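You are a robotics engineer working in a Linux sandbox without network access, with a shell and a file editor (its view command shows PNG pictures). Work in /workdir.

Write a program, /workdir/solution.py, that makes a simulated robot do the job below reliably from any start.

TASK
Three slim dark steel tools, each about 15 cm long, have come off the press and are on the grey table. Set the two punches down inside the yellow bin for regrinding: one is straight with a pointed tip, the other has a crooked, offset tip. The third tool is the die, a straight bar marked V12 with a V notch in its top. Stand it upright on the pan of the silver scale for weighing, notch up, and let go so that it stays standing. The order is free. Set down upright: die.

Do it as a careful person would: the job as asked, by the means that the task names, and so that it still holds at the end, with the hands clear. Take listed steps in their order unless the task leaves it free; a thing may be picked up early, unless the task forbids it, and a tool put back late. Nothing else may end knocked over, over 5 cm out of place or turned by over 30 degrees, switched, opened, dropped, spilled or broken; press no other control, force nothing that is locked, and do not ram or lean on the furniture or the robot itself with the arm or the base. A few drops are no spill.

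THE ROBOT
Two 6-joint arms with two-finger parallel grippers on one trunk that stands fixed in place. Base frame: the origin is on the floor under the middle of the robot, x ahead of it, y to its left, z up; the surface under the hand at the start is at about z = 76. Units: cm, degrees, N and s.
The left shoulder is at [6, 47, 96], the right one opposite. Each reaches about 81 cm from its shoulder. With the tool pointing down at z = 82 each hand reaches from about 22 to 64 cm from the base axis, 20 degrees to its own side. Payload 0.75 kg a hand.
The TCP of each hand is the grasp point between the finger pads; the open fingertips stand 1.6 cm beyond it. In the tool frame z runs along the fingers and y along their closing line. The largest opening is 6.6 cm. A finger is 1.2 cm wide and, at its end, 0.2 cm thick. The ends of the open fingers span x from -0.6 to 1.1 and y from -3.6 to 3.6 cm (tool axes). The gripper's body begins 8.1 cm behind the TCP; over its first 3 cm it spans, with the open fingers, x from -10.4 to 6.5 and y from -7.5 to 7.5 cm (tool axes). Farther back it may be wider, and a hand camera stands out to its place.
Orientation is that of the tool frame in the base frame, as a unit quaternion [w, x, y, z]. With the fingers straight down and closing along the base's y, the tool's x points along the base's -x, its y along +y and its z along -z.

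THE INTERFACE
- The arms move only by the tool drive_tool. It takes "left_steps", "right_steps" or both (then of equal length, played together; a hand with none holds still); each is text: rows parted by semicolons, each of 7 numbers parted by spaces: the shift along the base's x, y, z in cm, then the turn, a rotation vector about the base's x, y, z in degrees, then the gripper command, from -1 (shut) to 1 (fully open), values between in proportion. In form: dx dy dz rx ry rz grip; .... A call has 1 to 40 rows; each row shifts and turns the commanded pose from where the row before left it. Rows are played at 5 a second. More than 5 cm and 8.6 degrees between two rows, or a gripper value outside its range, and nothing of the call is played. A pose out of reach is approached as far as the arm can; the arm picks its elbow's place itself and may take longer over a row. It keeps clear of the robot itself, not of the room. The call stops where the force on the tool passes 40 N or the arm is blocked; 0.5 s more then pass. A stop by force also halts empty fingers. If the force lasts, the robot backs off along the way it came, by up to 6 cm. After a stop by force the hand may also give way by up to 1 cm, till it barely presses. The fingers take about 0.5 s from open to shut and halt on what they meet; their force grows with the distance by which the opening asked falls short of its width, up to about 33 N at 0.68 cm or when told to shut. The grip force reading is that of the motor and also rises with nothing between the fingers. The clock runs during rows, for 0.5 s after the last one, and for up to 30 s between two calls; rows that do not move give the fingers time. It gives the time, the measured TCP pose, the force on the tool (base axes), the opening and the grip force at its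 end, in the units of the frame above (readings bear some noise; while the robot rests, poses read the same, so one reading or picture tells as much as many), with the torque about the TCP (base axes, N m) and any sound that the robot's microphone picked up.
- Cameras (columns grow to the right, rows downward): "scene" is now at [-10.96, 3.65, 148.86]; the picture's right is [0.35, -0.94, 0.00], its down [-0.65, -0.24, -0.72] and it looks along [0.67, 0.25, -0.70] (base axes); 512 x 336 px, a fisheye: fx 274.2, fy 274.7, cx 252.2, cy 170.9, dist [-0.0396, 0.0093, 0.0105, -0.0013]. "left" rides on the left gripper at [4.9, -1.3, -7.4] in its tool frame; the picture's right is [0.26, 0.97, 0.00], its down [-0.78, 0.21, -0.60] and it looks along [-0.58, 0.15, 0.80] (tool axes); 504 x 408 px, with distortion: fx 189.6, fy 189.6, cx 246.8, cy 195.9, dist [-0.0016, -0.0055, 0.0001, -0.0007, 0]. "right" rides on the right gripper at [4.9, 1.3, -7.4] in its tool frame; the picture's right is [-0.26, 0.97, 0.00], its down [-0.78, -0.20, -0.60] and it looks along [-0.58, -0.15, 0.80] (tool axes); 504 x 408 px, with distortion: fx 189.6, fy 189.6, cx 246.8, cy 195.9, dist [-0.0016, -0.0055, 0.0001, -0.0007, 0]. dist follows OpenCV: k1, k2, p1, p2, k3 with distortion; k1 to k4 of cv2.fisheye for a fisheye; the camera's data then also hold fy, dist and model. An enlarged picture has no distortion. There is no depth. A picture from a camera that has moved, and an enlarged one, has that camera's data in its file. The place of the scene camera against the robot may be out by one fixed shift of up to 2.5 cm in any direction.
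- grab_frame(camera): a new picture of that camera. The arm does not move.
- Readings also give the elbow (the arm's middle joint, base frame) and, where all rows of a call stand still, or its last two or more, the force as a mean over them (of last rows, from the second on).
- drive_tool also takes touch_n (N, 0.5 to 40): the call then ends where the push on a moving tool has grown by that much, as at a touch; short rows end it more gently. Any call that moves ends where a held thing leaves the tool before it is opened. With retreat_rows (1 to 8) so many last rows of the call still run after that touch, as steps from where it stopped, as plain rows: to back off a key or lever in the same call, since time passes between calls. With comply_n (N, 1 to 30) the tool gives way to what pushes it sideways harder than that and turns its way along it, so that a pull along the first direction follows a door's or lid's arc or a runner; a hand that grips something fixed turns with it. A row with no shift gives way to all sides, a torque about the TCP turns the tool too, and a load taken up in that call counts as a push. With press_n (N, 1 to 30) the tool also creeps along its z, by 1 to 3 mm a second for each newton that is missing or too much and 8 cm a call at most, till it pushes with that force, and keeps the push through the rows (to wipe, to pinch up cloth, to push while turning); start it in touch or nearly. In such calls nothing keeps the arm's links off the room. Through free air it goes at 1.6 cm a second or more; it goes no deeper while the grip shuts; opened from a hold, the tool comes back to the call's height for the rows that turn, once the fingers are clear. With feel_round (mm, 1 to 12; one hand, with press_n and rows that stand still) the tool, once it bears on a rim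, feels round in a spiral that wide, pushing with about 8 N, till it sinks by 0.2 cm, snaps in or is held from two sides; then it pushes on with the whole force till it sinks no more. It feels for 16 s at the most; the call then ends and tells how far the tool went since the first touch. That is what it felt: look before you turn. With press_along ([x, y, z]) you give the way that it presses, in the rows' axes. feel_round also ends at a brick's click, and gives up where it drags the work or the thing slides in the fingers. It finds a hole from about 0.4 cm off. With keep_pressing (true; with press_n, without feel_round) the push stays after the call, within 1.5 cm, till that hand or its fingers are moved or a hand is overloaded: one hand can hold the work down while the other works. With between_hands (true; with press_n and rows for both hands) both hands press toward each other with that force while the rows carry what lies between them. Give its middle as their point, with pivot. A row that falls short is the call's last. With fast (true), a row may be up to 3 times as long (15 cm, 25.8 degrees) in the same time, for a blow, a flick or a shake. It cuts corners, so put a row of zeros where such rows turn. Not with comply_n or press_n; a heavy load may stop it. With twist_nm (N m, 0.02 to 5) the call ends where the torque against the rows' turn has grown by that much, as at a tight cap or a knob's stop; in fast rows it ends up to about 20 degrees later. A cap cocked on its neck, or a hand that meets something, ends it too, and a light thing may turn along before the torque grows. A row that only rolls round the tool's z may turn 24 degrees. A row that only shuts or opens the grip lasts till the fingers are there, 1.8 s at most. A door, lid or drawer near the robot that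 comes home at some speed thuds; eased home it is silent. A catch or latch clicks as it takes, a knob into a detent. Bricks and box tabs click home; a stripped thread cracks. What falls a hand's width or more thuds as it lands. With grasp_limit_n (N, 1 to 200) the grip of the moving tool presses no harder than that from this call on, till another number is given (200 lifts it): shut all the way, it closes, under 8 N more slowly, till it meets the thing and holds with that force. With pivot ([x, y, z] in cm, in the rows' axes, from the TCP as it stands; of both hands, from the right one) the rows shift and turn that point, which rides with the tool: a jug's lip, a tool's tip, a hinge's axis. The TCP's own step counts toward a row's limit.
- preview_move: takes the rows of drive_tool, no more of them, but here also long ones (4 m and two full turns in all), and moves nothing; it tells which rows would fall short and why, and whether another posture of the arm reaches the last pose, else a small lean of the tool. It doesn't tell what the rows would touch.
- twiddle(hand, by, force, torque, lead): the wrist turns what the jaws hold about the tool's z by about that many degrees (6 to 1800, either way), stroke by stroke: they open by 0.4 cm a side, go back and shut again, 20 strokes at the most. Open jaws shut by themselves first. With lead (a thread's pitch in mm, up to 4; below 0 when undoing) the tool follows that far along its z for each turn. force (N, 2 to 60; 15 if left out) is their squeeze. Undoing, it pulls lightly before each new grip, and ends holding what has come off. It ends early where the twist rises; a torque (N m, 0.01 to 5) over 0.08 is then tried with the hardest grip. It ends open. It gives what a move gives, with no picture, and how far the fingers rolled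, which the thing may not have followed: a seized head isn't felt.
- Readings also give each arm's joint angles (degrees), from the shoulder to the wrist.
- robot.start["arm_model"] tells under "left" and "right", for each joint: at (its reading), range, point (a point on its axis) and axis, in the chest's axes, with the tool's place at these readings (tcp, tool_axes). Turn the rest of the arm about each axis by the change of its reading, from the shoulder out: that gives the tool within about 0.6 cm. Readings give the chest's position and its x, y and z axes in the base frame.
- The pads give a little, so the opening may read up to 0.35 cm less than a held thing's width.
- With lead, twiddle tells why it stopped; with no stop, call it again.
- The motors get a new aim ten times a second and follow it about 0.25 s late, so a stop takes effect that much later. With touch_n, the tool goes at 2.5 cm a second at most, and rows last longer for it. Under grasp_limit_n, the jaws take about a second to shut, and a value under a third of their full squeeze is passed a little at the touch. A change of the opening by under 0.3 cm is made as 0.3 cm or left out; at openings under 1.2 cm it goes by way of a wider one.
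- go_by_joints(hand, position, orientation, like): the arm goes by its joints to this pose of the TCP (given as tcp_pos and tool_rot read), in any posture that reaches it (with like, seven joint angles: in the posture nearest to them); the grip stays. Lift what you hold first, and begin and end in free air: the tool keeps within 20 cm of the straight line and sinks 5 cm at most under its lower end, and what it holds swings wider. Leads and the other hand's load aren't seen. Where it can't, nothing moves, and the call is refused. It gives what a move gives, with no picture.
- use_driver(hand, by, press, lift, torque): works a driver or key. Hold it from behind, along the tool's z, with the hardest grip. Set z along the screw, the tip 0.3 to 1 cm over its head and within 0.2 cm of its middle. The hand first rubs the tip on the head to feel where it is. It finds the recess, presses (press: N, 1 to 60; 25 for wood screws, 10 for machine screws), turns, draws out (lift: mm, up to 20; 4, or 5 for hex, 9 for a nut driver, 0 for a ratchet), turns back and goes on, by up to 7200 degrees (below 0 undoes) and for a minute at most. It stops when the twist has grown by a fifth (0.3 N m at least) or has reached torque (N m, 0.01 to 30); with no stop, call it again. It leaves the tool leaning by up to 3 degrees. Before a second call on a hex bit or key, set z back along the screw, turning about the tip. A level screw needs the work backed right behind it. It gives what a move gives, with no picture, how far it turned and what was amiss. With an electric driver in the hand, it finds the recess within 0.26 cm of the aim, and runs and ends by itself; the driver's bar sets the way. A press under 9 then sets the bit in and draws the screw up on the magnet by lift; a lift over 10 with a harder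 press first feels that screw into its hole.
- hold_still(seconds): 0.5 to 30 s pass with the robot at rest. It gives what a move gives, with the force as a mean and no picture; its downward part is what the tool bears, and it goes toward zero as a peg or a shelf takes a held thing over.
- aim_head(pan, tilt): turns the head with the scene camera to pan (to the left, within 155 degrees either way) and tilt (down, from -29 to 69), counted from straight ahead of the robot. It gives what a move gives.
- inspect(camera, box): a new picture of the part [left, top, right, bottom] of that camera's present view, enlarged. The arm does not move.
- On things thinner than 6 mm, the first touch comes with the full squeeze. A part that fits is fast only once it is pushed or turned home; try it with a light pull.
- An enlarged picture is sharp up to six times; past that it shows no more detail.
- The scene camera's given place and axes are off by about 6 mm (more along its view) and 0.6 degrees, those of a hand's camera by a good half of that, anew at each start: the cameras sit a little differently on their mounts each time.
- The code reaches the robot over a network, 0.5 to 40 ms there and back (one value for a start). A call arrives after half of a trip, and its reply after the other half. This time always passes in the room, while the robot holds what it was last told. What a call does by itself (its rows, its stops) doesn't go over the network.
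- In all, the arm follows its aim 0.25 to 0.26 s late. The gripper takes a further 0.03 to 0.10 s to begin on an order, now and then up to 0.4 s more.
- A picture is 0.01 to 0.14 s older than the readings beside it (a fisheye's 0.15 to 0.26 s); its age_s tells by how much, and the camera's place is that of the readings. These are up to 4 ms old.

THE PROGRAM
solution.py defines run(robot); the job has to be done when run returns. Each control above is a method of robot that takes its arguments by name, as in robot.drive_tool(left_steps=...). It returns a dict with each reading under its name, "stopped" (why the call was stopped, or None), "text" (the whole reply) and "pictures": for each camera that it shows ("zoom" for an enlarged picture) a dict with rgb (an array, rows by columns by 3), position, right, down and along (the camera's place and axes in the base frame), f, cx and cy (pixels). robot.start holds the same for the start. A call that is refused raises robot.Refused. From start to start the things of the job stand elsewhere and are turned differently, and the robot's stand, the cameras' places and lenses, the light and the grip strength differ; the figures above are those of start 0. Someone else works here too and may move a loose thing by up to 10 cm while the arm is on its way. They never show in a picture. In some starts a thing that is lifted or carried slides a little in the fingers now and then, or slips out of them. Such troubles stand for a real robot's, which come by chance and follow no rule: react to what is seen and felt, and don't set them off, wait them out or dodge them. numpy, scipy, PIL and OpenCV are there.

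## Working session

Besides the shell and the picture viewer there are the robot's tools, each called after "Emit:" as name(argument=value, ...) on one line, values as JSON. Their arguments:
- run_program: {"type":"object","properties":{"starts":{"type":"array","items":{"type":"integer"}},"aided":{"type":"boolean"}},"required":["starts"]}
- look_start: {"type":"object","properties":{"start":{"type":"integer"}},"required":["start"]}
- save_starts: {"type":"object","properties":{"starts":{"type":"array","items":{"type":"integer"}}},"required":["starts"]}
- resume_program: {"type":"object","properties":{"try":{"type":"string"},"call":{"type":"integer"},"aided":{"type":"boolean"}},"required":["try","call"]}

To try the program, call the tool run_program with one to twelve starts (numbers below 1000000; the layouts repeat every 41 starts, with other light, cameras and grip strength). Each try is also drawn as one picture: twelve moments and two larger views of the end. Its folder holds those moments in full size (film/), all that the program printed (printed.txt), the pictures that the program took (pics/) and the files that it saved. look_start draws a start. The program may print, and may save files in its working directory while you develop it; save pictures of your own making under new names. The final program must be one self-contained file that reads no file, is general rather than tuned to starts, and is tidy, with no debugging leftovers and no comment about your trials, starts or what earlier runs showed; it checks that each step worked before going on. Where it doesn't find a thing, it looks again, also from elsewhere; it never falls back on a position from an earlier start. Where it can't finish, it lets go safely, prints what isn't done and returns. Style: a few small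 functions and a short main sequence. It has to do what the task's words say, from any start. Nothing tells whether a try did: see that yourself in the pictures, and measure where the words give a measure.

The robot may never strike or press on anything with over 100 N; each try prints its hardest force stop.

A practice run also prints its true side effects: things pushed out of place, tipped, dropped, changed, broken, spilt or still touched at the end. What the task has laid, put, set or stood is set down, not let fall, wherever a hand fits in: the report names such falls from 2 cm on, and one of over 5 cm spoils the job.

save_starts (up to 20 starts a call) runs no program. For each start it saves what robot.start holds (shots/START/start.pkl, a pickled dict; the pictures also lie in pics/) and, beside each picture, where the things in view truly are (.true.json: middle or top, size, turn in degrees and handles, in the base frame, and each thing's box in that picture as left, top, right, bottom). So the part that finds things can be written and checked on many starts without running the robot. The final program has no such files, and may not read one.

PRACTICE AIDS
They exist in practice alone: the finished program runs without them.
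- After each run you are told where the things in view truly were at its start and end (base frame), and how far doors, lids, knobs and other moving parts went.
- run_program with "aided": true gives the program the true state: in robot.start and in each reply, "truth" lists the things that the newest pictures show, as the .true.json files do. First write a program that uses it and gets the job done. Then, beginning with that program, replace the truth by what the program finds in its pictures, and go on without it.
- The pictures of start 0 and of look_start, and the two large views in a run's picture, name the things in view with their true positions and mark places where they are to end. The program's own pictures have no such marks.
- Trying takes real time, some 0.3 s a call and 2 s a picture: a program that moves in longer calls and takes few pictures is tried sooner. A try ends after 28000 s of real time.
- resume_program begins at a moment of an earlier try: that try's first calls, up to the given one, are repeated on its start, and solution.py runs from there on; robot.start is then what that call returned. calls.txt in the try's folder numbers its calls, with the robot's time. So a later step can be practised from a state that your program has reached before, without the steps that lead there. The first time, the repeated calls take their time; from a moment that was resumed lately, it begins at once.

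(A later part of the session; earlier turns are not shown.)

```bash
cd /workdir; cat src/p6_plans.py src/p3_vision.py; cat devwrap.py; cat rep.py; cat ev.sh
```

```text
# ---------------------------------------------------------------- choosing poses

HOPELESS = 25
STANDING_SLANTS, LYING_SLANTS = list(product((28, 35, 40, 45), (0,))), list(product(range(-36, 46, 9), (0, -12, 12)))


def blocks(cell, but=None):
    """What stands on the table, as (frame, x range, y range, top)."""
    (x, y), rim, scale = BIN_HALF, TABLE + BIN_HEIGHT, pose(cell.scale.pose[:3, 3])
    front = x - .4, x
    walls = [((-x, x), (y - .4, y), rim), ((-x, x), (-y, .4 - y), rim), ((-x, 1 - x), (-y, y), rim),
             (front, (y - 1.2, y), rim), (front, (-y, 1.2 - y), rim), (front, (-y, y), TABLE + BIN_FRONT)]
    found = [(cell.bin.pose, *wall) for wall in walls]
    control_panel, height_gauge = ((-13, 12), (-50, -15), TABLE + 11), ((-2, 14), (20, 34), TABLE + 20)
    found += [(scale, *control_panel), (scale, *height_gauge)]
    if cell.die is not but and cell.die.stands:
        found += [(pose(cell.die.pose[:3, 3]), (-2.5, 2.5), (-2.5, 2.5), cell.die.pose[2, 3] + 7.5)]
    return found


def clearance(points, obstacles):
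    """For each set of points, the least distance to the obstacles; within one, minus the depth below its top."""
    gaps = []
    for frame, xs, ys, top in obstacles:
        x, y, _ = np.moveaxis(apply(inverse(frame), points), -1, 0)
        aside, over = np.hypot(x - np.clip(x, *xs), y - np.clip(y, *ys)), points[..., 2] - top
        gaps.append(np.where(aside < 0.45, over, np.hypot(aside, np.maximum(over, 0))).min(-1))
    return np.min(gaps, 0)


@cache
def hand_points(arm, width):
    """Points on the hand's skin, about a centimetre apart."""
    points = []
    for part in arm.hand_parts(width):
        for a, b in part[ConvexHull(part).simplices[:, [[0, 1], [1, 2], [2, 0]]].reshape(-1, 2)]:
            points += list(np.linspace(a, b, int(norm(b - a) / 1.2) + 2))
    points = np.array([point for point in points if point[2] > -15])
    return points[np.unique(np.round(points), axis=0, return_index=True)[1]]


def backed_off(tools, thing, distance):
    """The way to a standing thing is along the fingers, to a lying one from above."""
    return tools @ pose([0, 0, -distance]) if thing.stands else pose(distance * UP) @ tools


def grasp_cost(cell, arm, thing, tools, opening):
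    """Strain and crowding of each grasp and of the way to it, and how far it is from square to the flanks."""
    squareness = abs(tools[:, :3, 1] @ thing.pose[:3, 1:3]).max(1)
    cost, points = 100 * (1 - squareness), hand_points(arm, opening)
    for back in (0, 2.5, 5):
        moved = backed_off(tools, thing, back)
        gap = clearance(apply(moved, points), blocks(cell, thing))
        cost = cost + 0.7 * arm.strain(moved) + 4 * excess(1.5, gap) + HOPELESS * (gap < 0.3)
    return cost


def grasps(thing):
    """Grasps across the tool at each hold, from above or aslant, with the fingers off the ground."""
    flanks = [side * axis for axis in thing.pose[:3, 1:3].T if abs(axis[2]) < 0.6 for side in (1, -1)]
    tools, slants = [], STANDING_SLANTS if thing.stands else LYING_SLANTS
    for spot, across, (pitch, roll) in product(apply(thing.pose, thing.holds), flanks, slants):
        tool = tool_pose(spot, bearing(across) - 90, 0, np.degrees(np.arcsin(across[2])) + roll)
        tool = tool @ pose(turn=[0, -pitch, 0])
        lift = excess(thing.corners[:, 2].min() + 0.1 + 0.02 * abs(roll), apply(tool, FINGER)[:, 2].min())
        tools.append(stepped(tool, lift * UP))
    return np.array(tools)


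def plan_standing(arm, held, place):
    """The cost and the tool pose that stand the die at about that place, for a hand that holds it so."""
    shifts = box((-3, -1.5, 0), (-1.5, 0, 1.5), (0,))
    stands = np.array([stand for shift in shifts for stand in spun(pose(place + shift) @ UPRIGHT, step=10)])
    tools = stands @ inverse(held)
    costs = arm.strain(tools) + 0.1 * norm(stands[:, :2, 3] - place[:2]) + 0.02 * norm(arm.wrist(tools))
    return costs.min(), tools[costs.argmin()]


def plan_bin_view(cell, arm):
    """The tool pose from which the hand's camera has the bin's floor across its picture, above the fingers."""
    yaws = np.arange(0, 360, 10)
    tools = cell.bin.pose @ pose(35 * UP, np.outer(yaws, UP)) @ pose(turn=[150, 0, 0]) @ inverse(arm.mount)
    return tools[np.argmin(arm.strain(tools) + 6 * abs(np.sin(np.radians(yaws))))]


def cheapest(cost_of, seed, spread):
    """The cheapest choice near the seed, by ever finer random trials."""
    random = np.random.default_rng(0)
    choices = seed + spread * random.standard_normal((300, len(seed)))
    for shrink in np.geomspace(0.7, 0.05, 12):
        best = choices[np.argsort(cost_of(choices))[:10]]
        choices = np.r_[best, best.repeat(12, 0) + shrink * spread * random.standard_normal((120, len(seed)))]
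    return best[0]


def judge_laying(cell, arm, punch, held, choices):
    """Cost, tool pose and hold for each (x, y, heading, pitch, roll, turn between the pads, gap above the floor)."""
    x, y, heading, pitch, roll, eased, gap = choices.T
    tools, holds = tool_pose(np.c_[x, y, 0 * x], heading, pitch, roll), swung(held, np.sign(held[0, 3]) * abs(eased))
    tools[:, 2, 3] = TABLE + BIN_FLOOR + abs(gap) - apply(tools @ holds, punch.shape.corners)[..., 2].min(1)
    laid, long_end = tools @ holds, -7.7 * np.sign(inverse(held)[0, 3])
    corners = apply(laid, punch.shape.corners)
    low, high = apply(laid, [(long_end, 0, 0), (-long_end, 0, 0)]).swapaxes(0, 1)
    lying = low + 2 * abs(long_end) * unit((high - low) * (1, 1, 0))
    across = abs(apply(inverse(cell.bin.pose), np.concatenate([corners, lying[:, None]], 1))[..., :2])
    to_walls = clearance(apply(tools, hand_points(arm, RELEASE_OPENING)), blocks(cell))
    to_steel = norm(corners[:, :, None, :2] - apply(cell.bin.pose, cell.covered[::6])[:, :2]).min((1, 2), initial=3)
    cost = laid[:, 2, 3] - TABLE + 2 * abs(gap) + 0.01 * abs(eased) + 0.02 * abs(roll) + arm.strain(tools)
    cost += 5 * excess(across, BIN_HALF - 2).max(1).sum(1) + 8 * excess(1.4, to_walls) + 0.5 * excess(3, to_steel)
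    return cost + 3 * excess(TABLE + 2.5, tools[:, 2, 3]), tools, holds


def plan_laying(cell, arm, punch, held, near=None, freedom=1.0):
    """The cost and the tool pose that lay the punch lowest in the bin, one end on its floor, with the hand clear.

    The third result is the tool pose at which that end first touches; from there on the punch turns in the fingers,
    and the fourth is how it then sits in them.
    """
    if near is None:
        seeds = [np.r_[cell.bin.pose[:2, 3], bearing(way * cell.bin.pose[:3, 0]), np.zeros(4)] for way in (1, -1)]
    else:
        azimuth, _, _, spin, pitch, roll = arm.polar(near)
        seeds = [np.r_[near[:2, 3], azimuth + spin, pitch, roll, 0, 0]]
    judge, spread = partial(judge_laying, cell, arm, punch, held), np.r_[freedom * np.array([3, 3, 15, 12, 10]), 10, 1]
    outcomes = judge(np.array([cheapest(lambda choices: judge(choices)[0], seed, spread) for seed in seeds]))
    cost, tool, eased = min(zip(*outcomes), key=lambda outcome: outcome[0])
    laid, hanging = (apply(tool @ hold, punch.shape.corners) for hold in (eased, held))
    return cost, tool, stepped(tool, (laid - hanging)[hanging[:, 2].argmin()]), eased


# ---------------------------------------------------------------- fitting shapes to pictures

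HIDDEN = 9
FAVOUR = 0.05


class Body:
    """A pose that a fit may move away from where it is expected, within `doubt` (cm and degrees, base axes)."""

    def __init__(self, expected, doubt, shape=None):
        self.pose, self.expected, self.doubt, self.shape = expected, expected, doubt, shape


class View:
    """An enlarged picture, taken by a camera that rides on the body `carrier`."""

    def __init__(self, picture, carrier, carrier_as_read):
        self.f, self.centre = picture['f'], np.array([picture['cx'], picture['cy']])
        self.carrier, self.mount = carrier, inverse(carrier_as_read) @ camera_pose(picture)
        self.rgb = picture['rgb'].astype(np.float32)
        self.hidden = np.zeros(self.rgb.shape[:2], np.uint8)
        self.slopes, self.directions = {}, {}

    @property
    def camera(self):
        return self.carrier.pose @ self.mount

    def pixels(self, points):
        local = apply(inverse(self.camera), points)
        return local[..., :2] / np.maximum(local[..., 2:], 0.5) * self.f + self.centre

    def paint(self, canvas, points, value):
        corners = np.clip(self.pixels(points), -2e4, 2e4)
        cv2.fillPoly(canvas, [np.int32(corners * 16)], value, shift=4)

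    def slope(self, look, blur):
        """The gradient of the picture as that look shows in it, in contrast per blur length."""
        if (look, blur) not in self.slopes:
            red, green, blue = np.moveaxis(self.rgb, -1, 0)
            if look == 'yellow':
                image = np.clip(np.log((np.minimum(red, green * 1.2) + 12) / (blue + 12)), 0.15, 0.75)
            else:
                image = np.log((red + green + blue) / 3 + 15)
            image = cv2.GaussianBlur(image, (0, 0), blur)
            self.slopes[look, blur] = np.dstack(np.gradient(image)[::-1]) * np.float32(2.5 * blur)
        return self.slopes[look, blur]

    def direction(self, look, blur):
        """The same with strong edges held down, and none where the view is hidden."""
        if (look, blur) not in self.directions:
            slope = self.slope(look, blur) * (self.hidden == 0)[..., None]
            self.directions[look, blur] = slope / (norm(slope)[..., None] + np.float32(0.1))
        return self.directions[look, blur]


def camera_pose(picture):
    axes = np.transpose([picture['right'], picture['down'], picture['along']])
    return pose(picture['position'], Rotation.from_matrix(axes))


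def sample(image, pixels, outside=0, mode=cv2.INTER_LINEAR):
    return cv2.remap(image, np.float32(pixels), None, mode, borderValue=outside)


def visible_edges(view, shape, frame, masked=True):
    """Edge points that the view shows: places, picture normals toward the brighter side, and if that side is known."""
    eye = apply(inverse(frame), view.camera[:3, 3])
    facing = np.flatnonzero(((eye - shape.middles) * shape.normals).sum(1) > 0)
    tones = np.zeros(view.hidden.shape, np.int16)
    for i in sorted(facing, key=lambda i: (len(shape.faces[i]) > 4, -norm(eye - shape.middles[i]))):
        shiny = frame[2, :3] @ shape.normals[i] > 0.6
        view.paint(tones, apply(frame, shape.faces[i]), 2 if shape.look != 'dark' else 1 if shiny else -2)
    if masked:
        tones[view.hidden > 0] = HIDDEN
    points = apply(frame, shape.points)
    pixels = view.pixels(points)
    along = unit(view.pixels(points + 0.05 * shape.tangents @ frame[:3, :3].T) - pixels)
    normals = along[:, ::-1] * (1, -1)
    sides = pixels[:, None] + normals[:, None] * [[1.5], [-1.5]]
    ahead, behind = sample(tones, sides, HIDDEN, cv2.INTER_NEAREST).T
    seen = (ahead != behind) & (ahead != HIDDEN) & (behind != HIDDEN) & (apply(inverse(view.camera), points)[:, 2] > 2)
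    return points[seen], (normals * np.sign(ahead - behind)[:, None])[seen], (abs(ahead - behind) > 1)[seen]


def edge_offsets(view, body, reach):
    """For each visible edge point, how many pixels away the picture has that edge, and how clearly."""
    points, normals, signed = visible_edges(view, body.shape, body.pose)
    if not len(points):
        return points, normals, np.zeros(0), np.zeros(0)
    span = np.linspace(-1, 1, 21)
    probes = view.pixels(points)[:, None] + normals[:, None] * (span * reach)[:, None]
    blur = 1.2 if reach < 8 else 2.0
    contrast = (sample(view.slope(body.shape.look, blur), probes) * normals[:, None]).sum(-1)
    contrast = np.where(signed[:, None], np.maximum(contrast, 0), abs(contrast))
    contrast[sample(view.hidden, probes, 1, cv2.INTER_NEAREST) > 0] = 0
    best = np.clip(np.argmax(np.sqrt(contrast) * (1 - 0.5 * span ** 2), 1), 1, len(span) - 2)
    rows = np.arange(len(best))
    before, peak, after = (contrast[rows, best + i] for i in (-1, 0, 1))
    between = np.clip((after - before) / np.maximum(2 * (2 * peak - before - after), 1e-6), -1, 1)
    return points, normals, (span[best] + 0.1 * between) * reach, peak ** 2 / (peak ** 2 + 0.08 ** 2)


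def bodies_in(sights):
    return list(dict.fromkeys(body for view, thing in sights for body in (view.carrier, thing)))


def fit(sights, reach, bodies=None):
    """Moves the bodies, or all things and cameras, till the edges of each (view, thing) lie on those in the picture."""
    bodies = bodies or bodies_in(sights)
    inverse_doubt = 1 / np.concatenate([body.doubt for body in bodies])
    for reach in np.r_[np.geomspace(reach, 3, 9), 3, 3]:
        normal = np.diag(inverse_doubt ** 2)
        wish = np.concatenate([step_between(body.pose, body.expected) for body in bodies]) * inverse_doubt ** 2
        for view, thing in sights:
            points, normals, offsets, clarity = edge_offsets(view, thing, reach)
            local = apply(inverse(view.camera), points)
            pull = np.c_[normals, -(normals * local[:, :2]).sum(1) / local[:, 2]] * view.f / local[:, 2:]
            pull = pull @ view.camera[:3, :3].T
            rows = np.hstack([np.c_[pull, np.radians(np.cross(points - body.pose[:3, 3], pull))]
                              * ((body is thing) - (body is view.carrier)) for body in bodies])
            weights = clarity / (1 + (offsets / (0.3 * reach)) ** 2) / (0.5 * reach) ** 2
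            normal += rows.T @ (rows * weights[:, None])
            wish += rows.T @ (weights * offsets)
        damping = np.tile([1, 1, 1, 0.05, 0.05, 0.05], len(bodies)) * 0.3
        for body, step in zip(bodies, np.linalg.solve(normal + np.diag(damping), wish).reshape(-1, 6)):
            body.pose = stepped(body.pose, step)


def match(sights):
    """The share of the visible edges that the pictures confirm; a few edge points count for little."""
    confirmed, total = 0, 15
    for view, thing in sights:
        points, _, offsets, clarity = edge_offsets(view, thing, 4.0)
        slack = 1 + 0.06 * view.f / norm(points - view.camera[:3, 3])
        confirmed, total = confirmed + (clarity / (1 + (offsets / slack) ** 4)).sum(), total + len(points)
    return confirmed / total


def best_fit(thing, trials, reach, support=None):
    """Fits the thing from each (guess, views) and keeps the first fit or a clearly better one; gives its sights.

    With supporting sights of other things, the cameras are fitted along with it.
    """
    everything = bodies_in([(view, thing) for _, views in trials for view in views] + (support or []))
    before, outcomes = [body.pose for body in everything], []
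    for guess, views in trials:
        for body, frame in zip(everything, before):
            body.pose = frame
        thing.pose = thing.expected = guess
        sights = [(view, thing) for view in views]
        fit(sights + (support or []), reach, [thing] if support is None else None)
        outcomes.append((match(sights), sights, [body.pose for body in everything]))
    _, sights, after = max(outcomes, key=lambda outcome: outcome[0] + FAVOUR * (outcome is outcomes[0]))
    for body, frame in zip(everything, after):
        body.pose = frame
    thing.expected = thing.pose
    return sights


def agreement(view, shape, frame, moves, blur):
    """How well the picture shows the shape after each of the moves (base frame) from that pose."""
    points, normals, signed = visible_edges(view, shape, frame, masked=False)
    if len(points) < 15:
        return np.zeros(len(moves))
    keep = slice(None, None, 1 + len(points) // 80)
    to_camera = np.float32(inverse(view.camera) @ moves)[:, :3].reshape(-1, 4)
    local = (np.float32(np.insert(points[keep], 3, 1, axis=1)) @ to_camera.T).reshape(-1, len(moves), 3)
    pixels = local[..., :2] / np.maximum(local[..., 2:], 0.5) * view.f + np.float32(view.centre)
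    alike = np.einsum('psk,pk->ps', sample(view.direction(shape.look, blur), pixels), np.float32(normals[keep]))
    return np.where(signed[keep, None], alike, abs(alike)).mean(0)


def search(view, shape, starts, half, cell, count=3):
    """Slides each start pose over the table by up to `half`; gives the (score, pose) that the picture shows best."""
    axis = np.arange(-half, half + cell / 2, cell)
    shifts = box(axis, axis, (0,))
    blur = round(max(1.2, 0.4 * cell * view.f / norm(starts[0][:3, 3] - view.camera[:3, 3])), 1)
    scores = np.array([agreement(view, shape, start, pose(shifts), blur) for start in starts])
    found = []
    for _ in range(count):
        start, shift = np.unravel_index(scores.argmax(), scores.shape)
        found.append((scores.max(), stepped(starts[start], shifts[shift])))
        alike = [norm(step_between(other, starts[start])[3:]) < 25 for other in starts]
        scores[np.ix_(alike, norm(shifts - shifts[shift]) < 2.5)] = -1
    return found


def align(hand, sights):
    """Finds how a hand truly stands by what its camera shows: fits it from where it is and from the likeliest turns."""
    outcomes, guesses = [], [hand.pose]
    hand.pose, eye = hand.expected, sights[0][0].camera[:3, 3]
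    turns = box(*[np.arange(-7.5, 8, 1.5)] * 3)
    moves = pose(eye, turns) @ pose(-eye)
    scores = sum(agreement(view, thing.shape, thing.pose, inverse(moves), 2.5) for view, thing in sights)
    scores -= (norm(turns) / 40) ** 2
    for _ in range(3):
        guesses.append(moves[scores.argmax()] @ hand.expected)
        scores[norm(turns - turns[scores.argmax()]) < 3.5] = -1
    for hand.pose in guesses:
        fit(sights, 14, [hand])
        outcomes.append((match(sights) - (norm(step_between(hand.expected, hand.pose)[3:]) / 25) ** 2, hand.pose))
    hand.pose = max(outcomes, key=lambda outcome: outcome[0])[1]


import pickle as _pickle, time as _time, traceback as _tb, os as _os
_D={'looks':[],'truth':{},'n':0,'k':0,'t':0}
_out=open('dbg.txt','w')
def _p(*a): print('[%3d %5.1f]'%(_D['n'],_D['t']),*a,file=_out,flush=True)
_print=print
_N={'bin':'parts bin','die':'bending die','scale':'parts scale pan'}
# test harness: opens the fingers in the middle of a carry. key = rounded true bin place -> {thing: (phase, row)}
_DROPS={}
def _drop(k):
    plan=_D.get('drop')
    if not plan: return k
    h='left' if 'left_steps' in k else 'right'; rows=[r.split() for r in k[h+'_steps'].split(';')]
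    if plan[0]>=len(rows): plan[0]-=len(rows); return k
    n=plan[0]; _D['drop']=None; _p('DROP on purpose')
    rows=rows[:n]+[rows[n][:6]+['1']]+[['0']*6+['1']]*2+[['0']*6+['-1']]*5
    return dict(k,**{h+'_steps':';'.join(' '.join(r) for r in rows[-40:])})
class _Log:
    def __init__(s,robot): s._r=robot; s._L=[('start',{},robot.start)]; s.start=robot.start; s.Refused=robot.Refused
    def __getattr__(s,name):
        f=getattr(s._r,name)
        def call(**k):
            if name=='drive_tool': k=_drop(k)
            o=f(**k); _D['n']+=1; _D['t']=o.get('time_s',_D['t'])
            for t in o.get('truth') or []: _D['truth'][t['name']]=t
            c=dict(o); c['pictures']={n:dict(p,rgb=cv2.imencode('.png',p['rgb'])[1]) for n,p in (o.get('pictures') or {}).items()}
            s._L.append((name,k,c))
            if name=='drive_tool':
                h='left' if 'left_steps' in k else 'right'; rows=np.array([r.split() for r in k[h+'_steps'].split(';')],float)
                _p('   ',h[0],len(rows),'d',np.round(rows[:,:6].sum(0),1),'at',np.round(o[h+'_tcp_pos'],1),'q',np.round(o[h+'_joint angles'])[[3,4,5,6]],'F',np.round(o[h+'_ft_force']),'w',o[h+'_grip_width'],o[h+'_grip_force'],('STOP '+o['stopped'][:90]) if o['stopped'] else '',[l for l in o['text'].split('\n') if 'sound' in l or 'heard' in l] or '')
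            return o
        return call
def _show(sights,tag):
    ims={}
    for view,t in sights:
        if t.pose is None: continue
        key=(round(view.f,2),tuple(np.round(view.mount[:3,2],4)),id(view.carrier))
        if key not in ims:
            im=np.clip(view.rgb[...,::-1]*1.7,0,255).astype(np.uint8); im[view.hidden>0,2]=80; ims[key]=im
        P,N,off,cl=edge_offsets(view,t,4.)
        for q,o,c in zip(view.pixels(P),off,cl): cv2.circle(ims[key],tuple(np.int32(q*16)),16,(0,255,0) if c>.4 and abs(o)<1.5 else (0,0,255),-1,cv2.LINE_AA,4)
    M=np.zeros((512,512*len(ims),3),np.uint8)
    for i,im in enumerate(ims.values()): M[:im.shape[0],512*i:512*i+im.shape[1]]=im
    if ims: cv2.imwrite('o%03d_%s.jpg'%(_D['n'],tag),M,[1,88])
def _desc(t):
    if t.pose is None: return t.name+' none'
    T=_D['truth'].get(_N.get(t.name,t.name),{}); c=T.get('centre') or T.get('top')
    s='%s at %s az %.0f lean %.1f low %.2f'%(t.name,np.round(t.pose[:3,3],1),bearing(t.pose[:3,1 if t.stands else 0]),np.degrees(np.arccos(min(1,abs(t.pose[2,0])))),t.corners[:,2].min())
    if t.stands: s+=' ax %s'%np.round(np.degrees(t.pose[:2,0]),1)
    return s+' | TRUE %s yaw %s tilt %s low %s'%(c,T.get('yaw'),T.get('tilt'),(T.get('foot_top_z') or [0])[0])
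_fit,_best=fit,best_fit
def fit(sights,reach,bodies=None):
    _fit(sights,reach,bodies); _D['sights']=sights
def best_fit(thing,trials,reach,support=None):
    S=_best(thing,trials,reach,support); _D['score']=match(S); _D['trials']=trials; return S
def _wrap(name):
    f=getattr(Cell,name)
    def g(self,*a):
        if name.startswith('look') : _D['looks'].append(dict(name=name,args=[getattr(x,'side',None) or x.name for x in a],first=_D['n']+1,head=self.head.pose,things={t.name:(t.pose,t.doubt) for t in (*self.landmarks,self.die,*self.punches)},arms={x.side:({k:v for k,v in x.reply.items() if k!='pictures'},x.error,x.bias,x.load and x.load.name,x.opening) for x in self.arms}))
        t0=_time.process_time(); r=f(self,*a)
        if name.startswith('look'): _D['looks'][-1].update(last=_D['n'],truth=dict(_D['truth']))
        pass; arms=[x for x in a if isinstance(x,Arm)]; things=[x for x in a if isinstance(x,Thing)] or [arms[0].load if name=='look_at_load' else self.bin]
        S=_D.get('sights',[]); t=things[0]
        if name=='orient':
            _p('  orient',' '.join('%.2f'%match([s]) for s in S),'head',np.round(step_between(self.head_as_read,self.head.pose),1),*[np.round(step_between(x.read,x.pose),1) for x in arms])
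            if len(arms)==2 and not arms[0].load and not arms[1].load: _show(S,name)
            return r
        if name=='search_for':
            _p(name,r,'%.2f'%_D['score'],_desc(t),'%.1fs'%(_time.process_time()-t0)); return r
        if name=='look_in_bin':
            _p(name,len(self.covered)/4,'shown %.2f'%r); v=self.hand_view(self.bin,arms[0]); im=np.clip(v.rgb[...,::-1]*1.4,0,255).astype(np.uint8)
            for q in v.pixels(apply(self.bin.pose,self.covered)): cv2.circle(im,tuple(np.int32(q)),0,(0,0,255),-1)
            cv2.imwrite('o%03d_%s.jpg'%(_D['n'],name),im); return r
        _p(name,r if not isinstance(r,float) else '%.2f'%r,'%.2f'%_D['score'],[round(float(match([s])),2) for s in S if s[1] is t and t.pose is not None],_desc(t),*[np.round(step_between(x.read,x.pose),1) for x in arms],'%.1fs'%(_time.process_time()-t0))
        _show([s for s in S if s[1] is t]+[s for s in S if s[0].carrier is not self.head and s[1] is not t],name)
        return r
    setattr(Cell,name,g)
for _n in ('orient','search_for','look_at','look_at_load','look_in_bin'): _wrap(_n)
def _trace(name):
    f=globals()[name]
    def g(*a,**k):
        _p('>>',name,*[getattr(x,'side',None) or getattr(x,'name','') for x in a])
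        if name in ('lay_in_bin','stand_on_pan') and _DROPS.get(a[1].load.name): _D['drop']=[_DROPS[a[1].load.name].pop(0)]
        try: return f(*a,**k)
        except Trouble as e: _p('!! TROUBLE',e); raise
    globals()[name]=g
for _n in ('pick','lay_in_bin','stand_on_pan','carry_to_pan','let_go','put_back','punch_in_bin','die_on_pan','swing_plumb','rake'):
    if _n in globals(): _trace(_n)
_run=run
def run(robot):
    L=_Log(robot)
    np.set_printoptions(precision=2,suppress=True,linewidth=170)
    _r=np.random.default_rng(int(abs(robot.start['left_tcp_pos'][0])*1e4+robot.start['pictures']['scene']['f']*100))
    for _name,(_lo,_hi) in globals().get('_TEST',{}).items(): _DROPS[_name]=[int(_r.integers(_lo,_hi))]
    _p('drops',_DROPS)
    try: _run(L)
    finally: _p('cpu',_time.process_time()); _pickle.dump(L._L,open('log.pkl','wb')); _pickle.dump(_D['looks'],open('looks.pkl','wb'))
from dev import *
def dec(o): return dict(o,pictures={n:dict(p,rgb=cv2.imdecode(p['rgb'],1) if p['rgb'].ndim<3 else p['rgb']) for n,p in o['pictures'].items()})
class Stub:
    """serves recorded pictures between calls first..last, nearest box first"""
    def __init__(s,L): s.L=L; s.start=L[0][2]; s.span=(1,len(L))
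    def aim_head(s,**k): pass
    def grab_frame(s,**k): return dec([o for n,_,o in s.L if n=='grab_frame'][0])
    def inspect(s,camera,box):
        c=[(np.abs(np.subtract(k['box'],box)).sum(),i) for i,(n,k,o) in enumerate(s.L) if n=='inspect' and k['camera']==camera and s.span[0]<=i<=s.span[1]]
        if not c: c=[(-i,i) for i,(n,k,o) in enumerate(s.L) if n=='inspect' and k['camera']==camera and i<=s.span[1]]
        return dec(s.L[min(c)[1]][2])
def truth_at(L,n):
    T={}
    for _,_,o in L[:n+1]:
        for t in o.get('truth') or []: T[t['name']]=t
    return T
def at_call(L,n,last):
    c=Cell(Stub(L)); c.robot.span=(n+1,last)
    for a in c.arms: a.reply=L[n][2]
    return c
def restore(L,k):
    c=Cell(Stub(L)); c.robot.span=(k['first'],k['last']); c.head.pose=k['head']
    N={t.name:t for t in (*c.landmarks,c.die,*c.punches)}
    for n,(p,d) in k['things'].items(): N[n].pose=N[n].expected=p; N[n].doubt=d
    for a in c.arms:
        a.reply,a.error,a.bias,l,a.opening=k['arms'][a.side]; a.load=N[l] if l else None; N[a.side]=a
    return c,[N[x] for x in k['args']]
def looks(run): return pickle.load(open(f'/workdir/runs/{run}/looks.pkl','rb'))
#!/bin/bash
# ev.sh run [from to] : event lines of a run's dbg.txt
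grep -v '  orient' runs/$1/dbg.txt | grep -v '^\[.*\]     [lr] ' | awk -v a=${2:-0} -v b=${3:-99999} '{n=substr($0,2)+0} n>=a&&n<=b' | sed 's/ [0-9.]*s$//; s/  */ /g' | cut -c1-${W:-190}
```

```bash
cd /workdir; cat src/p1_geometry.py src/p2_shapes.py; ls runs | tail -30
```

```text
"""Stands the V12 die on the scale's pan, notch up, and lays the two punches in the yellow bin.

Things are found by fitting the edges of their shapes to the pictures. The same fit, on bin and scale, shows how the
cameras and the soft arms truly stand. Each step is checked, and a thing that is moved or lost is sought again.
"""
from contextlib import suppress
from functools import cache, partial
from itertools import compress, product

import cv2
import numpy as np
from scipy.spatial import ConvexHull
from scipy.spatial.transform import Rotation

TABLE = 76.0
UP = np.array([0.0, 0.0, 1.0])


# ---------------------------------------------------------------- poses (4 x 4 matrices, cm and degrees)

def pose(at=(0, 0, 0), turn=(0, 0, 0)):
    """The pose at a place, turned by a rotation or a rotation vector. Stacks of either give a stack of poses."""
    matrix = (turn if isinstance(turn, Rotation) else Rotation.from_rotvec(turn, degrees=True)).as_matrix()
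    out = np.zeros(np.broadcast_shapes(np.shape(at)[:-1], matrix.shape[:-2]) + (4, 4))
    out[..., :3, :3], out[..., :3, 3], out[..., 3, 3] = matrix, at, 1
    return out


def turn_of(frame):
    return Rotation.from_matrix(frame[..., :3, :3])


def apply(frame, points):
    shift = frame[:3, 3] if frame.ndim == 2 else frame[:, None, :3, 3]
    return np.asarray(points) @ frame[..., :3, :3].swapaxes(-1, -2) + shift


def inverse(frame):
    return np.linalg.inv(frame)


def step_between(start, end):
    """Shift and rotation vector, in base axes, that take one pose to the other."""
    return np.r_[end[:3, 3] - start[:3, 3], (turn_of(end) * turn_of(start).inv()).as_rotvec(degrees=True)]


def stepped(frame, step):
    step = np.r_[step, np.zeros(6 - len(step))]
    return pose(frame[:3, 3] + step[:3], Rotation.from_rotvec(step[3:], degrees=True) * turn_of(frame))


def norm(vector):
    return np.linalg.norm(vector, axis=-1)


def unit(vector):
    return vector / np.maximum(norm(vector), 1e-9)[..., None]


def excess(value, limit):
    return np.maximum(value - limit, 0)


def bearing(vector):
    return np.degrees(np.arctan2(vector[..., 1], vector[..., 0]))


def box(xs, ys, zs):
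    return np.array([(x, y, z) for x in xs for y in ys for z in zs], float)


# ---------------------------------------------------------------- shapes

class Shape:
    """Flat faces with points along their edges. `look` is 'dark', 'bright' or 'yellow' against the table."""

    def __init__(self, faces, look, spacing):
        self.faces = [np.array(face, float) for face in faces]
        self.look = look
        self.normals = np.array([unit(np.cross(f, np.roll(f, -1, 0)).sum(0)) for f in self.faces])
        self.middles = np.array([face.mean(0) for face in self.faces])
        self.corners = np.unique(np.vstack(self.faces), axis=0)
        edges = {tuple(sorted((tuple(a), tuple(b)))) for f in self.faces for a, b in zip(f, np.roll(f, -1, 0))}
        points, tangents = [], []
        for a, b in np.array(sorted(edges)):
            count = round(norm(b - a) / spacing)
            points += [a + (b - a) * (i + 0.5) / count for i in range(count)]
            tangents += [unit(b - a)] * count
        self.points, self.tangents = np.array(points), np.array(tangents)


def prism(outline, low, high):
    """The faces of a counter-clockwise outline drawn out along z; the two caps come last."""
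    sides = [[(*a, low), (*b, low), (*b, high), (*a, high)] for a, b in zip(outline, outline[1:] + outline[:1])]
    return sides + [[(*p, low) for p in outline[::-1]], [(*p, high) for p in outline]]


def mirrored(half):
    return [(x, -y) for x, y in half] + [(x, y) for x, y in half[::-1] if y]


def rounded_rectangle(half_length, half_width, radius):
    return [(np.sign(np.cos(mid)) * (half_length - radius) + radius * np.cos(mid + arc),
             np.sign(np.sin(mid)) * (half_width - radius) + radius * np.sin(mid + arc))
            for mid in np.radians([45, 135, 225, 315]) for arc in np.radians([-45, -15, 15, 45])]


def bin_faces():
    """A stacking bin with its low front at +x; each wall is seen from both sides."""
    (x, y), cut = BIN_HALF, 0.35
    rim = [(x, y - 1.2), (x, y - cut), (x - cut, y), (cut - x, y), (-x, y - cut)]
    rim += [(a, -b) for a, b in rim[::-1]]
    foot = [(a - 0.2 * np.sign(a), b - 0.2 * np.sign(b), 0) for a, b in rim]
    faces = [[foot[i], foot[i + 1], (*rim[i + 1], BIN_HEIGHT), (*rim[i], BIN_HEIGHT)] for i in range(len(rim) - 1)]
    faces += [[foot[-1], foot[0], (*rim[0], BIN_FRONT), (*rim[-1], BIN_FRONT)], foot[::-1]]
    return faces + [face[::-1] for face in faces]


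def on_edge(a, b):
    """The stance of a tool that rests on the line from a to b of its outline."""
    rolled = pose(turn=[90, 0, 0]) @ pose(turn=-bearing(np.subtract(b, a)) * UP)
    return pose(-apply(rolled, [*a, 0])[2] * UP) @ rolled


BIN_HALF, BIN_HEIGHT, BIN_FRONT, BIN_FLOOR = np.array([11.75, 7.5]), 12.5, 6.5, 0.4
SCALE_HALF, PAN_HEIGHT, HALF_THICK = np.array([11, 8.5]), 1.8, 0.75
# The tools' x runs from the tang to the tip or the notch, their z through the thickness.
STRAIGHT = Shape(prism(mirrored([(-7.8, 1), (-6.85, 1), (-6.85, .5), (-5, .5), (-5, 1.4), (-2.4, 1.4), (-2.05, 1.1),
                                 (5.4, 1.1), (7.8, 0)]), -HALF_THICK, HALF_THICK), 'dark', 0.5)
OFFSET = Shape(prism([(-7.5, -1.2), (-7.1, -1.2), (-7.1, -1), (-5.25, -1), (-5.25, -1.9), (-.25, -1.9), (1.95, .1),
                      (4.55, .1), (7, -.85), (7.5, -.55), (4.75, 1.9), (.55, 1.9), (0, .9), (-5.25, .9), (-5.25, 0),
                      (-7.1, 0), (-7.1, .2), (-7.5, .2)], -HALF_THICK, HALF_THICK), 'dark', 0.5)
DIE = Shape(prism(mirrored([(-7.5, .65), (-5.5, .65), (-5.5, 2), (-2.5, 2), (-1.5, 1.7), (7.5, 1.7), (7.5, .6),
                            (6.9, 0)]), -HALF_THICK, HALF_THICK), 'dark', 0.5)
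SCALE = Shape(prism(rounded_rectangle(*SCALE_HALF, 2.0), PAN_HEIGHT - 0.5, PAN_HEIGHT), 'bright', 0.7)
BIN = Shape(bin_faces(), 'yellow', 1.0)

FLAT, FLIPPED = pose([0, 0, HALF_THICK]), pose([0, 0, HALF_THICK], [180, 0, 0])
UPRIGHT = pose([0, 0, 7.5], [0, -90, 0])
STRAIGHT_STANCES = FLAT, on_edge((-2.4, -1.4), (5.4, -1.1))
OFFSET_STANCES = FLAT, FLIPPED, on_edge((.55, 1.9), (-5.25, .9)), on_edge((-5.25, -1.9), (-.25, -1.9))
DIE_STANCES = UPRIGHT, FLAT, on_edge((-2.5, -2), (7.5, -1.7))
024_start97
024_start98
024_start99
025_start106
025_start107
025_start108
025_start109
025_start110
025_start111
025_start112
025_start113
025_start114
025_start115
025_start116
025_start117
026_start102
026_start111
026_start124
026_start127
026_start135
026_start140
026_start142
026_start149
026_start151
026_start152
026_start155
026_start156
027_start152
028_start152
029_start140
```

```bash
cd /workdir; grep -n -A14 'lay_in_bin' runs/026_start140/dbg.txt | grep -v orient | cut -c1-220 | head -60; echo; ls runs/029_start140; cat runs/029_start140/printed.txt | head -30 | cut -c1-250; cat solution.py | head -30
```

```text
71:[117 127.8] >> lay_in_bin  left
72-[118 136.9]     l 40 d [ -5.5 -16.   21.4   3.   -3.  -83.9] at [ 36.6  18.4 104.2] q [ 59.  24. 117.  49.] F [-22.  13. -11.] w 2.42 33.3  
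73-[119 145.5]     l 40 d [   9.5   -9.2    0.    15.8  -25.3 -193.3] at [ 46.1   9.  101.4] q [  56.   -7.   79. -141.] F [ 2. -4. -9.] w 2.42 33.2  
74-[120 146.2]     l 1 d [0. 0. 0. 0. 0. 0.] at [ 46.1   9.  101.4] q [  56.   -7.   79. -142.] F [ 4. -6. -7.] w 2.42 32.2  
76-[124 146.2] look_at_load 0.68 0.70 [0.66, 0.38] straight punch at [48.9  8.8 99.3] az 171 lean 68.2 low 95.67 | TRUE None yaw None tilt None low 0 [ 0.1  0.1 -0.6  1.4  0.5  0.8] 0.8s
77-[125 149.7]     l 9 d [ -1.5  -0.8 -13.7   3.3  13.1   4.9] at [44.6  8.3 90.7] q [  62.   -1.   74. -137.] F [ 1. -1.  4.] w 2.42 32.5  
78-[126 151.4]     l 6 d [ 0.1 -0.1 -2.8  1.4  2.2  0. ] at [44.3  8.5 87.5] q [  63.   -0.   74. -137.] F [-15.  14.  -1.] w 2.42 32.5  
79-[127 152.3]     l 2 d [ 0.4 -0.2 -0.3  0.  -0.1 -0.3] at [44.6  8.3 87.1] q [  61.   -0.   74. -137.] F [-19.  18.  -4.] w 2.42 32.9  
81-[131 152.3] look_at_load 0.74 0.71 [0.74, 0.0] straight punch at [47.1  8.4 84.7] az 177 lean 54.1 low 79.55 | TRUE None yaw None tilt None low 0 [ 0.1  0.  -0.3  1.8 -0.   0.6] 1.1s
82-[132 157.3]     l 15 d [-1.4 -0.1 -5.  -0.   2.  -8.1] at [43.6  8.3 81.6] q [  66.    1.   67. -146.] F [ 12. -12.  -2.] w 2.38 31.9  
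84-[136 157.3] look_at_load 0.63 0.63 [0.63, 0.05] straight punch at [46.1  8.  79.7] az 169 lean 72.0 low 76.59 | TRUE None yaw None tilt None low 0 [-0.  -0.1 -0.   1.5 -0.3  0.4] 0.7s
85-[136 157.3] >> let_go left  
--
112:[167 217.1] >> lay_in_bin  right
113-[168 226.6]     r 40 d [  1.9  22.   21.3 -19.9 -62.9  67.1] at [ 40.1   4.7 103.8] q [ 58. -12.  57.  74.] F [-5. -9. -3.] w 1.78 32.3  
114-[169 228.3]     r 6 d [  2.8   4.2   0.    0.5 -15.7  20.4] at [ 42.6   9.  103.4] q [55. -7. 42. 47.] F [-15. -23.  -8.] w 1.78 31.9  
116-[173 228.3] look_at_load 0.65 0.58 [0.56, 0.62] offset punch at [42.7 10.2 99. ] az -53 lean 26.8 low 91.69 | TRUE None yaw None tilt None low 0 [-0.1  0.1 -0.4  0.9 -1.9  0. ] 0.7s
117-[174 231.4]     r 8 d [ -0.1  -0.4 -12.   -4.1  12.2  -2.2] at [42.6  8.7 91.9] q [58.  1. 40. 47.] F [-1.  0.  2.] w 1.78 32.0  
118-[175 232.5]     r 2 d [-0.  -0.  -0.8 -0.4  0.7  0. ] at [42.5  8.6 90.9] q [58.  1. 40. 47.] F [-12. -17.  -3.] w 1.78 31.7  
120-[180 232.5] look_at_load 0.75 0.61 [0.71, 0.53] offset punch at [42.   9.4 86.5] az -31 lean 39.0 low 79.83 | TRUE None yaw None tilt None low 0 [ 0.2 -0.  -0.1  1.3 -0.5 -0.9] 0.9s
121-[181 236.5]     r 11 d [-0.1  0.5 -3.3 -2.  -3.2  2.9] at [42.2  9.  87.3] q [61. -2. 35. 45.] F [-14. -23.  -3.] w 1.78 32.1  
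123-[186 236.5] look_at_load 0.63 0.63 [0.59, 0.34] offset punch at [41.8  9.6 83. ] az -28 lean 33.1 low 75.96 | TRUE None yaw None tilt None low 0 [ 0.   0.  -0.1  1.2 -0.4 -0.4] 1.3s
124-[186 236.5] >> let_go right  
125-[187 240.1]     r 3 d [0. 0. 0. 0. 0. 0.] at [42.2  9.  87.2] q [61. -2. 35. 45.] F [-4. -6. -1.] w 3.6 0.2  
126-[188 241.7]     r 5 d [-0.  0.  4.  0.  0.  0.] at [42.1  8.9 89.3] q [58. -1. 41. 45.] F [-2. -3. -9.] w 3.6 0.1  

calls.txt
film
film.png
pics
printed.txt
solution.py
[0, 0, -0.5, 0, 0, 0] 238.3 [42.21, 9.03, 87.11] [-10.9, -15.7, 1.4] 1.78  []
[0, 0, -0.5, 0, 0, 0] 239.3 [42.3, 9.19, 87.12] [-2.2, -4.3, 3.8] 1.78  []
[0, 0, -0.5, 0, 0, 0] 240.2 [42.43, 9.28, 87.09] [2.0, 4.7, 6.9] 1.78  []
[0, 0, 0, 0, 0, 0] 242.3 [42.47, 9.25, 87.07] [2.7, 3.6, 0.4] 3.6  []
[0, 0, 16, 0, 0, 0] 244.6 [42.58, 9.32, 100.96] [-9.6, -15.6, -8.1] 3.6  []
import numpy as np
def run(robot):
    def go(step,n,g):
        r=robot.drive_tool(right_steps=';'.join(' '.join('%.3f'%v for v in (*np.divide(step,n),g)) for _ in range(n)))
        print(step,r['time_s'],r['right_tcp_pos'],r['right_ft_force'],r['right_grip_width'],(r['stopped'] or '')[:90],[l for l in r['text'].split('\n') if 'sound' in l or 'heard' in l])
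    for _ in range(3): go([0,0,-0.5,0,0,0],2,-1)
    go([0]*6,3,0.09)
    go([0,0,16,0,0,0],8,0.09)
```

```bash
cd /workdir; grep -v '  orient' runs/026_start152/dbg.txt | awk '{n=substr($0,2)+0} n>=28&&n<=100' | sed 's/  */ /g' | cut -c1-200 | head -90
```

```text
[ 29 10.2] search_for True 0.64 straight punch at [35.8 30.9 76.8] az 90 lean 90.0 low 76.00 | TRUE None yaw None tilt None low 0 5.5s
[ 31 10.2] search_for True 0.62 offset punch at [ 31.4 -14.4 76.7] az -90 lean 90.0 low 76.00 | TRUE None yaw None tilt None low 0 4.9s
[ 31 10.2] >> pick right die 
[ 32 37.2] l 20 d [ 0.3 22.2 0.7 -1. -1.4 43.8] at [ 30.2 47.3 107.1] q [111. 1. 91. -3.] F [ 4. -1. 2.] w 6.6 0.1 
[ 33 38.4] r 3 d [0. 0. 0. 0. 0. 0.] at [ 30.2 -25. 106. ] q [97. 1. 90. -4.] F [ 2. 2. -0.] w 6.6 0.1 
[ 34 42.4] r 17 d [ 12.4 4.4 -8.7 39. -25.8 31.2] at [ 42.2 -20.6 98. ] q [113. 57. 48. -92.] F [ 1. -1. 7.] w 6.6 0.1 
[ 38 42.4] look_at True 0.66 [0.66, 0.11] die at [ 46.2 -10.5 83.5] az 70 lean 0.0 low 76.00 ax [-0. 0.] | TRUE None yaw None tilt None low 0 [-0.1 0.1 -0. -0.1 1.6 0.1] 1.1s
[ 39 46.1] r 10 d [ 3. 6.8 -6.1 -2.7 -0.7 -7.2] at [ 45. -14.1 91.5] q [108. 60. 31. -86.] F [-11. -6. 3.] w 6.6 0.0 
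[ 43 46.1] look_at True 0.70 [0.7] die at [ 46.7 -10.1 83.5] az 72 lean 0.0 low 76.00 ax [-0. 0.] | TRUE None yaw None tilt None low 0 [-0. 0. -0.5 0.7 1. 0.1] 0.9s
[ 44 49.7] r 10 d [ 1.7 3.8 -2.3 -0.4 -0. 1.6] at [ 46.7 -10.4 89. ] q [ 99. 59. 30. -85.] F [-11. -9. 3.] w 6.6 0.0 
[ 45 51.2] r 3 d [0. 0. 0. 0. 0. 0.] at [ 46.7 -10.2 89. ] q [ 99. 59. 30. -85.] F [-10. -6. 3.] w 1.3 33.2 
[ 46 53.4] r 8 d [0. 0. 5.5 0. 0. 0. ] at [ 46.5 -10.5 91. ] q [ 96. 48. 35. -72.] F [ 2. 2. -17.] w 1.3 32.9 
[ 46 53.4] >> stand_on_pan right
[ 46 53.4] >> swing_plumb right
[ 46 53.4] >> carry_to_pan right left
[ 47 58.2] r 21 d [ 18.7 -5.4 4.8 1. -3.6 -31.9] at [ 65.5 -15.7 97.9] q [ 60. 12. 37. -22.] F [-24. -12. -8.] w 1.3 33.5 
[ 48 59.3] l 3 d [0. 0. 0. 0. 0. 0.] at [ 30.2 47.3 107.1] q [111. 1. 91. -3.] F [ 1. -0. 0.] w 6.6 0.0 
[ 49 66.3] l 32 d [ 18.1 -44.8 -4.7 -28.5 -26.6 -46.9] at [ 48.2 2.5 102.4] q [70. 2. 44. -3.] F [1. 1. 6.] w 6.6 0.1 
[ 57 66.3] look_at_load 0.83 0.80 [0.61, 0.78, 0.71] die at [ 64.8 -17.4 91.9] az 38 lean 8.7 low 84.32 ax [-8.4 -2.2] | TRUE None yaw None tilt None low 0 [ 0.2 -0.1 -0.1 0. 1.9 -0.3] [-0. 0.1 -0.5 -
[ 58 72.1] r 16 d [-2.2 -0.6 -3.3 -2.2 8.4 0. ] at [ 63.3 -16.1 94.9] q [ 61. 13. 43. -20.] F [-1. -1. 1.] w 1.3 33.0 
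[ 63 72.1] look_at_load 0.85 0.79 [0.7, 0.77, 0.74] die at [ 61.7 -18.1 89.1] az 37 lean 3.4 low 81.58 ax [-2.7 -2. ] | TRUE None yaw None tilt None low 0 [ 0.2 -0.1 -0.2 -0.2 2.2 0.2] [-0.1 0.1 -0.6 
[ 64 76.8] r 12 d [-0.8 -0.6 -2.8 -2. 2.7 0. ] at [ 62.6 -16.6 92.5] q [ 64. 12. 43. -20.] F [3. 1. 2.] w 1.27 33.6 
[ 69 76.8] look_at_load 0.85 0.73 [0.74, 0.77, 0.74] die at [ 61.4 -18.2 86.5] az 36 lean 12.4 low 79.00 ax [-9.4 -7.9] | TRUE None yaw None tilt None low 0 [ 0.2 -0.2 -0.4 0.3 2. 0.1] [-0.2 0.1 -0.5 
[ 69 76.8] >> swing_plumb right
[ 70 80.1] r 31 d [-21.3 -8.3 0.7 2.2 -5.1 -36.2] at [ 62.3 -16.7 91.4] q [ 66. 13. 40. -21.] F [ 0. 1. -1.] w 1.27 33.5 STOP stopped in row 5 (right hand): the force on the tool passed its limit at 4
[ 71 82.6] r 40 d [-18.3 -9.7 12. 2.2 -4.5 -37.1] at [ 62.1 -16.8 91.5] q [ 65. 13. 42. -21.] F [-0. -0. -2.] w 1.27 33.1 STOP stopped in row 10 (right hand): the force on the tool passed its limit at
[ 72 86.1] r 40 d [ -6.9 -3.7 11.9 1.7 -1.7 -14.2] at [ 61.9 -16.8 91.6] q [ 65. 13. 43. -20.] F [ 5. 3. -1.] w 1.27 33.0 STOP stopped in row 14 (right hand): the force on the tool passed its limit at
[ 72 86.1] !! TROUBLE the right arm was stopped on its way
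[ 72 86.1] !! TROUBLE the right arm was stopped on its way
[ 72 86.1] >> stand_on_pan right
[ 72 86.1] >> swing_plumb right
[ 73 88.0] r 32 d [-20.6 -8.1 1.6 2.4 -6.7 -36.7] at [ 61.8 -16.9 91.7] q [ 65. 13. 44. -20.] F [ 5. 2. -0.] w 1.27 33.1 STOP stopped in row 7 (right hand): the force on the tool passed its limit at 4
[ 74 90.1] r 40 d [-17.8 -9.5 11.7 2.3 -6.5 -37.3] at [ 61.7 -17. 91.4] q [ 65. 12. 44. -20.] F [-1. -0. -2.] w 1.12 33.0 STOP stopped in row 7 (right hand): the force on the tool passed its limit at 
[ 75 93.4] r 40 d [ -6.9 -3.7 11.9 1.8 -2.3 -14.6] at [ 61.5 -17. 91.6] q [ 65. 12. 45. -20.] F [ 5. 2. -2.] w 1.12 32.6 STOP stopped in row 14 (right hand): the force on the tool passed its limit at 
[ 75 93.4] !! TROUBLE the right arm was stopped on its way
[ 75 93.4] !! TROUBLE the right arm was stopped on its way
[ 75 93.4] >> stand_on_pan right
[ 75 93.4] >> swing_plumb right
[ 76 95.4] r 31 d [-20.2 -7.9 1.6 2.3 -7.9 -36.9] at [ 61.4 -17. 91.7] q [ 65. 13. 46. -20.] F [ 1. 2. -2.] w 1.12 32.3 STOP stopped in row 7 (right hand): the force on the tool passed its limit at 40
[ 77 97.8] r 40 d [-18.8 -10.1 11.7 2.3 -8.3 -40.5] at [ 61.2 -17. 91.4] q [ 65. 13. 46. -21.] F [-1. 1. -3.] w 1.12 32.6 STOP stopped in row 9 (right hand): the force on the tool passed its limit at 
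[ 78 101.0] r 40 d [ -7. -3.7 12. 1.9 -2.9 -15.1] at [ 61. -17.1 91.4] q [ 65. 13. 46. -21.] F [ 0. 0. -2.] w 1.12 33.4 STOP stopped in row 13 (right hand): the force on the tool passed its limit at 4
[ 78 101.0] !! TROUBLE the right arm was stopped on its way
[ 78 101.0] !! TROUBLE the right arm was stopped on its way
[ 78 101.0] >> stand_on_pan right
[ 78 101.0] >> swing_plumb right
[ 79 103.0] r 31 d [-19.7 -7.8 1.8 2.1 -9.2 -37.4] at [ 60.9 -17.1 91.6] q [ 65. 13. 47. -21.] F [ 4. 2. -1.] w 1.12 33.2 STOP stopped in row 7 (right hand): the force on the tool passed its limit at 
[ 80 105.8] r 40 d [-17.6 -9.5 11.8 2. -9.1 -39.3] at [ 60.6 -17.2 91.7] q [ 65. 13. 48. -20.] F [ 5. 2. -1.] w 1.12 33.1 STOP stopped in row 11 (right hand): the force on the tool passed its limit at
[ 81 109.1] r 40 d [ -6.9 -3.7 11.7 2. -3.6 -15.5] at [ 60.3 -17.3 91.4] q [ 65. 13. 49. -21.] F [ 5. 3. -0.] w 1.12 33.5 STOP stopped in row 13 (right hand): the force on the tool passed its limit at
[ 81 109.1] !! TROUBLE the right arm was stopped on its way
[ 81 109.1] !! TROUBLE the right arm was stopped on its way
[ 81 109.1] >> stand_on_pan right
[ 81 109.1] >> swing_plumb right
[ 82 111.0] r 30 d [-19. -7.6 1.8 2.2 -11.1 -37.8] at [ 60.3 -17.3 91.7] q [ 65. 13. 49. -20.] F [ 1. 1. -3.] w 1.12 33.0 STOP stopped in row 7 (right hand): the force on the tool passed its limit at 
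[ 83 113.0] r 40 d [-18.1 -9.1 11.7 2. -11.4 -40.4] at [ 60.1 -17.4 91.4] q [ 66. 13. 49. -21.] F [ 3. 2. -1.] w 1.12 32.8 STOP stopped in row 7 (right hand): the force on the tool passed its limit at
[ 84 116.8] r 40 d [ -6.4 -3.5 12. 2.1 -4. -15. ] at [ 60.1 -17.5 91.9] q [ 65. 13. 50. -21.] F [ 1. -0. -2.] w 1.12 32.7 STOP stopped in row 16 (right hand): the force on the tool passed its limit at
[ 84 116.8] !! TROUBLE the right arm was stopped on its way
[ 84 116.8] !! TROUBLE the right arm was stopped on its way
[ 84 116.8] >> stand_on_pan right
[ 84 116.8] >> swing_plumb right
[ 85 118.4] r 28 d [-18.8 -7.4 1.3 2.5 -12. -38.3] at [ 59.8 -17.5 91.5] q [ 66. 14. 50. -21.] F [ 6. 3. -1.] w 1.12 32.5 STOP stopped in row 5 (right hand): the force on the tool passed its limit at 
[ 86 121.1] r 40 d [-17.6 -8.9 11.9 2.1 -12.4 -40.9] at [ 59.7 -17.5 91.8] q [ 65. 14. 51. -21.] F [6. 3. 0.] w 1.12 33.3 STOP stopped in row 11 (right hand): the force on the tool passed its limit at
[ 87 124.6] r 40 d [ -6.9 -3.8 11.6 2.3 -4.9 -16.6] at [ 59.6 -17.6 92.2] q [ 65. 14. 52. -21.] F [4. 3. 0.] w 1.12 33.3 STOP stopped in row 15 (right hand): the force on the tool passed its limit at 
[ 87 124.6] !! TROUBLE the right arm was stopped on its way
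[ 87 124.6] !! TROUBLE the right arm was stopped on its way
[ 87 124.6] >> stand_on_pan right
[ 87 124.6] >> swing_plumb right
[ 88 126.4] r 28 d [-18.2 -7.3 1. 1.8 -13. -38.6] at [ 59.3 -17.5 92. ] q [ 66. 14. 52. -22.] F [ 4. 2. -1.] w 1.12 32.7 STOP stopped in row 6 (right hand): the force on the tool passed its limit at 4
[ 89 135.0] r 40 d [-17.4 -8.3 11.4 1.4 -13.3 -40.4] at [ 42.4 -25.9 102.9] q [112. -37. 48. 59.] F [12. 8. -7.] w 1.1 33.4 
[ 90 138.5] r 15 d [ -0.6 0.9 -10.2 0. 0. 1.5] at [ 41.5 -25. 94.4] q [124. -53. 34. 80.] F [0. 2. 2.] w 1.1 33.3 
[ 91 140.7] r 8 d [0. 0. 0. 0. 0. 0.] at [ 41.5 -25. 94.3] q [124. -53. 34. 81.] F [-1. -1. 2.] w 1.15 10.8 
[ 92 142.8] r 8 d [0. 0. 0. 0. 0. 0.] at [ 41.5 -25. 94.3] q [124. -53. 34. 81.] F [-3. -2. -2.] w 1.1 32.8 
[ 96 142.8] look_at_load 0.73 0.68 [0.69, 0.6] die at [ 40.6 -26.2 86.9] az -6 lean 14.2 low 79.48 ax [-14. 0.9] | TRUE None yaw None tilt None low 0 [ 0.1 -0.2 -0.4 0.2 -0.3 -0.7] 1.1s
[ 96 142.8] >> carry_to_pan right left
[ 97 148.5] r 19 d [21.1 11.2 2.9 -3.3 13.6 35.7] at [ 62.8 -13.8 95.8] q [ 31. 6. 71. -10.] F [-31. -16. -13.] w 1.1 32.9 
[ 98 149.6] l 3 d [0. 0. 0. 0. 0. 0.] at [ 48.1 2.5 102. ] q [70. 2. 44. -3.] F [-0. 1. -0.] w 6.6 0.1 
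[ 99 150.4] l 1 d [-1. 0.8 0.3 0.4 -0.6 0.3] at [ 47.4 3.3 101. ] q [73. 1. 43. -2.] F [ 17. -17. 2.] w 6.6 0.0 
```

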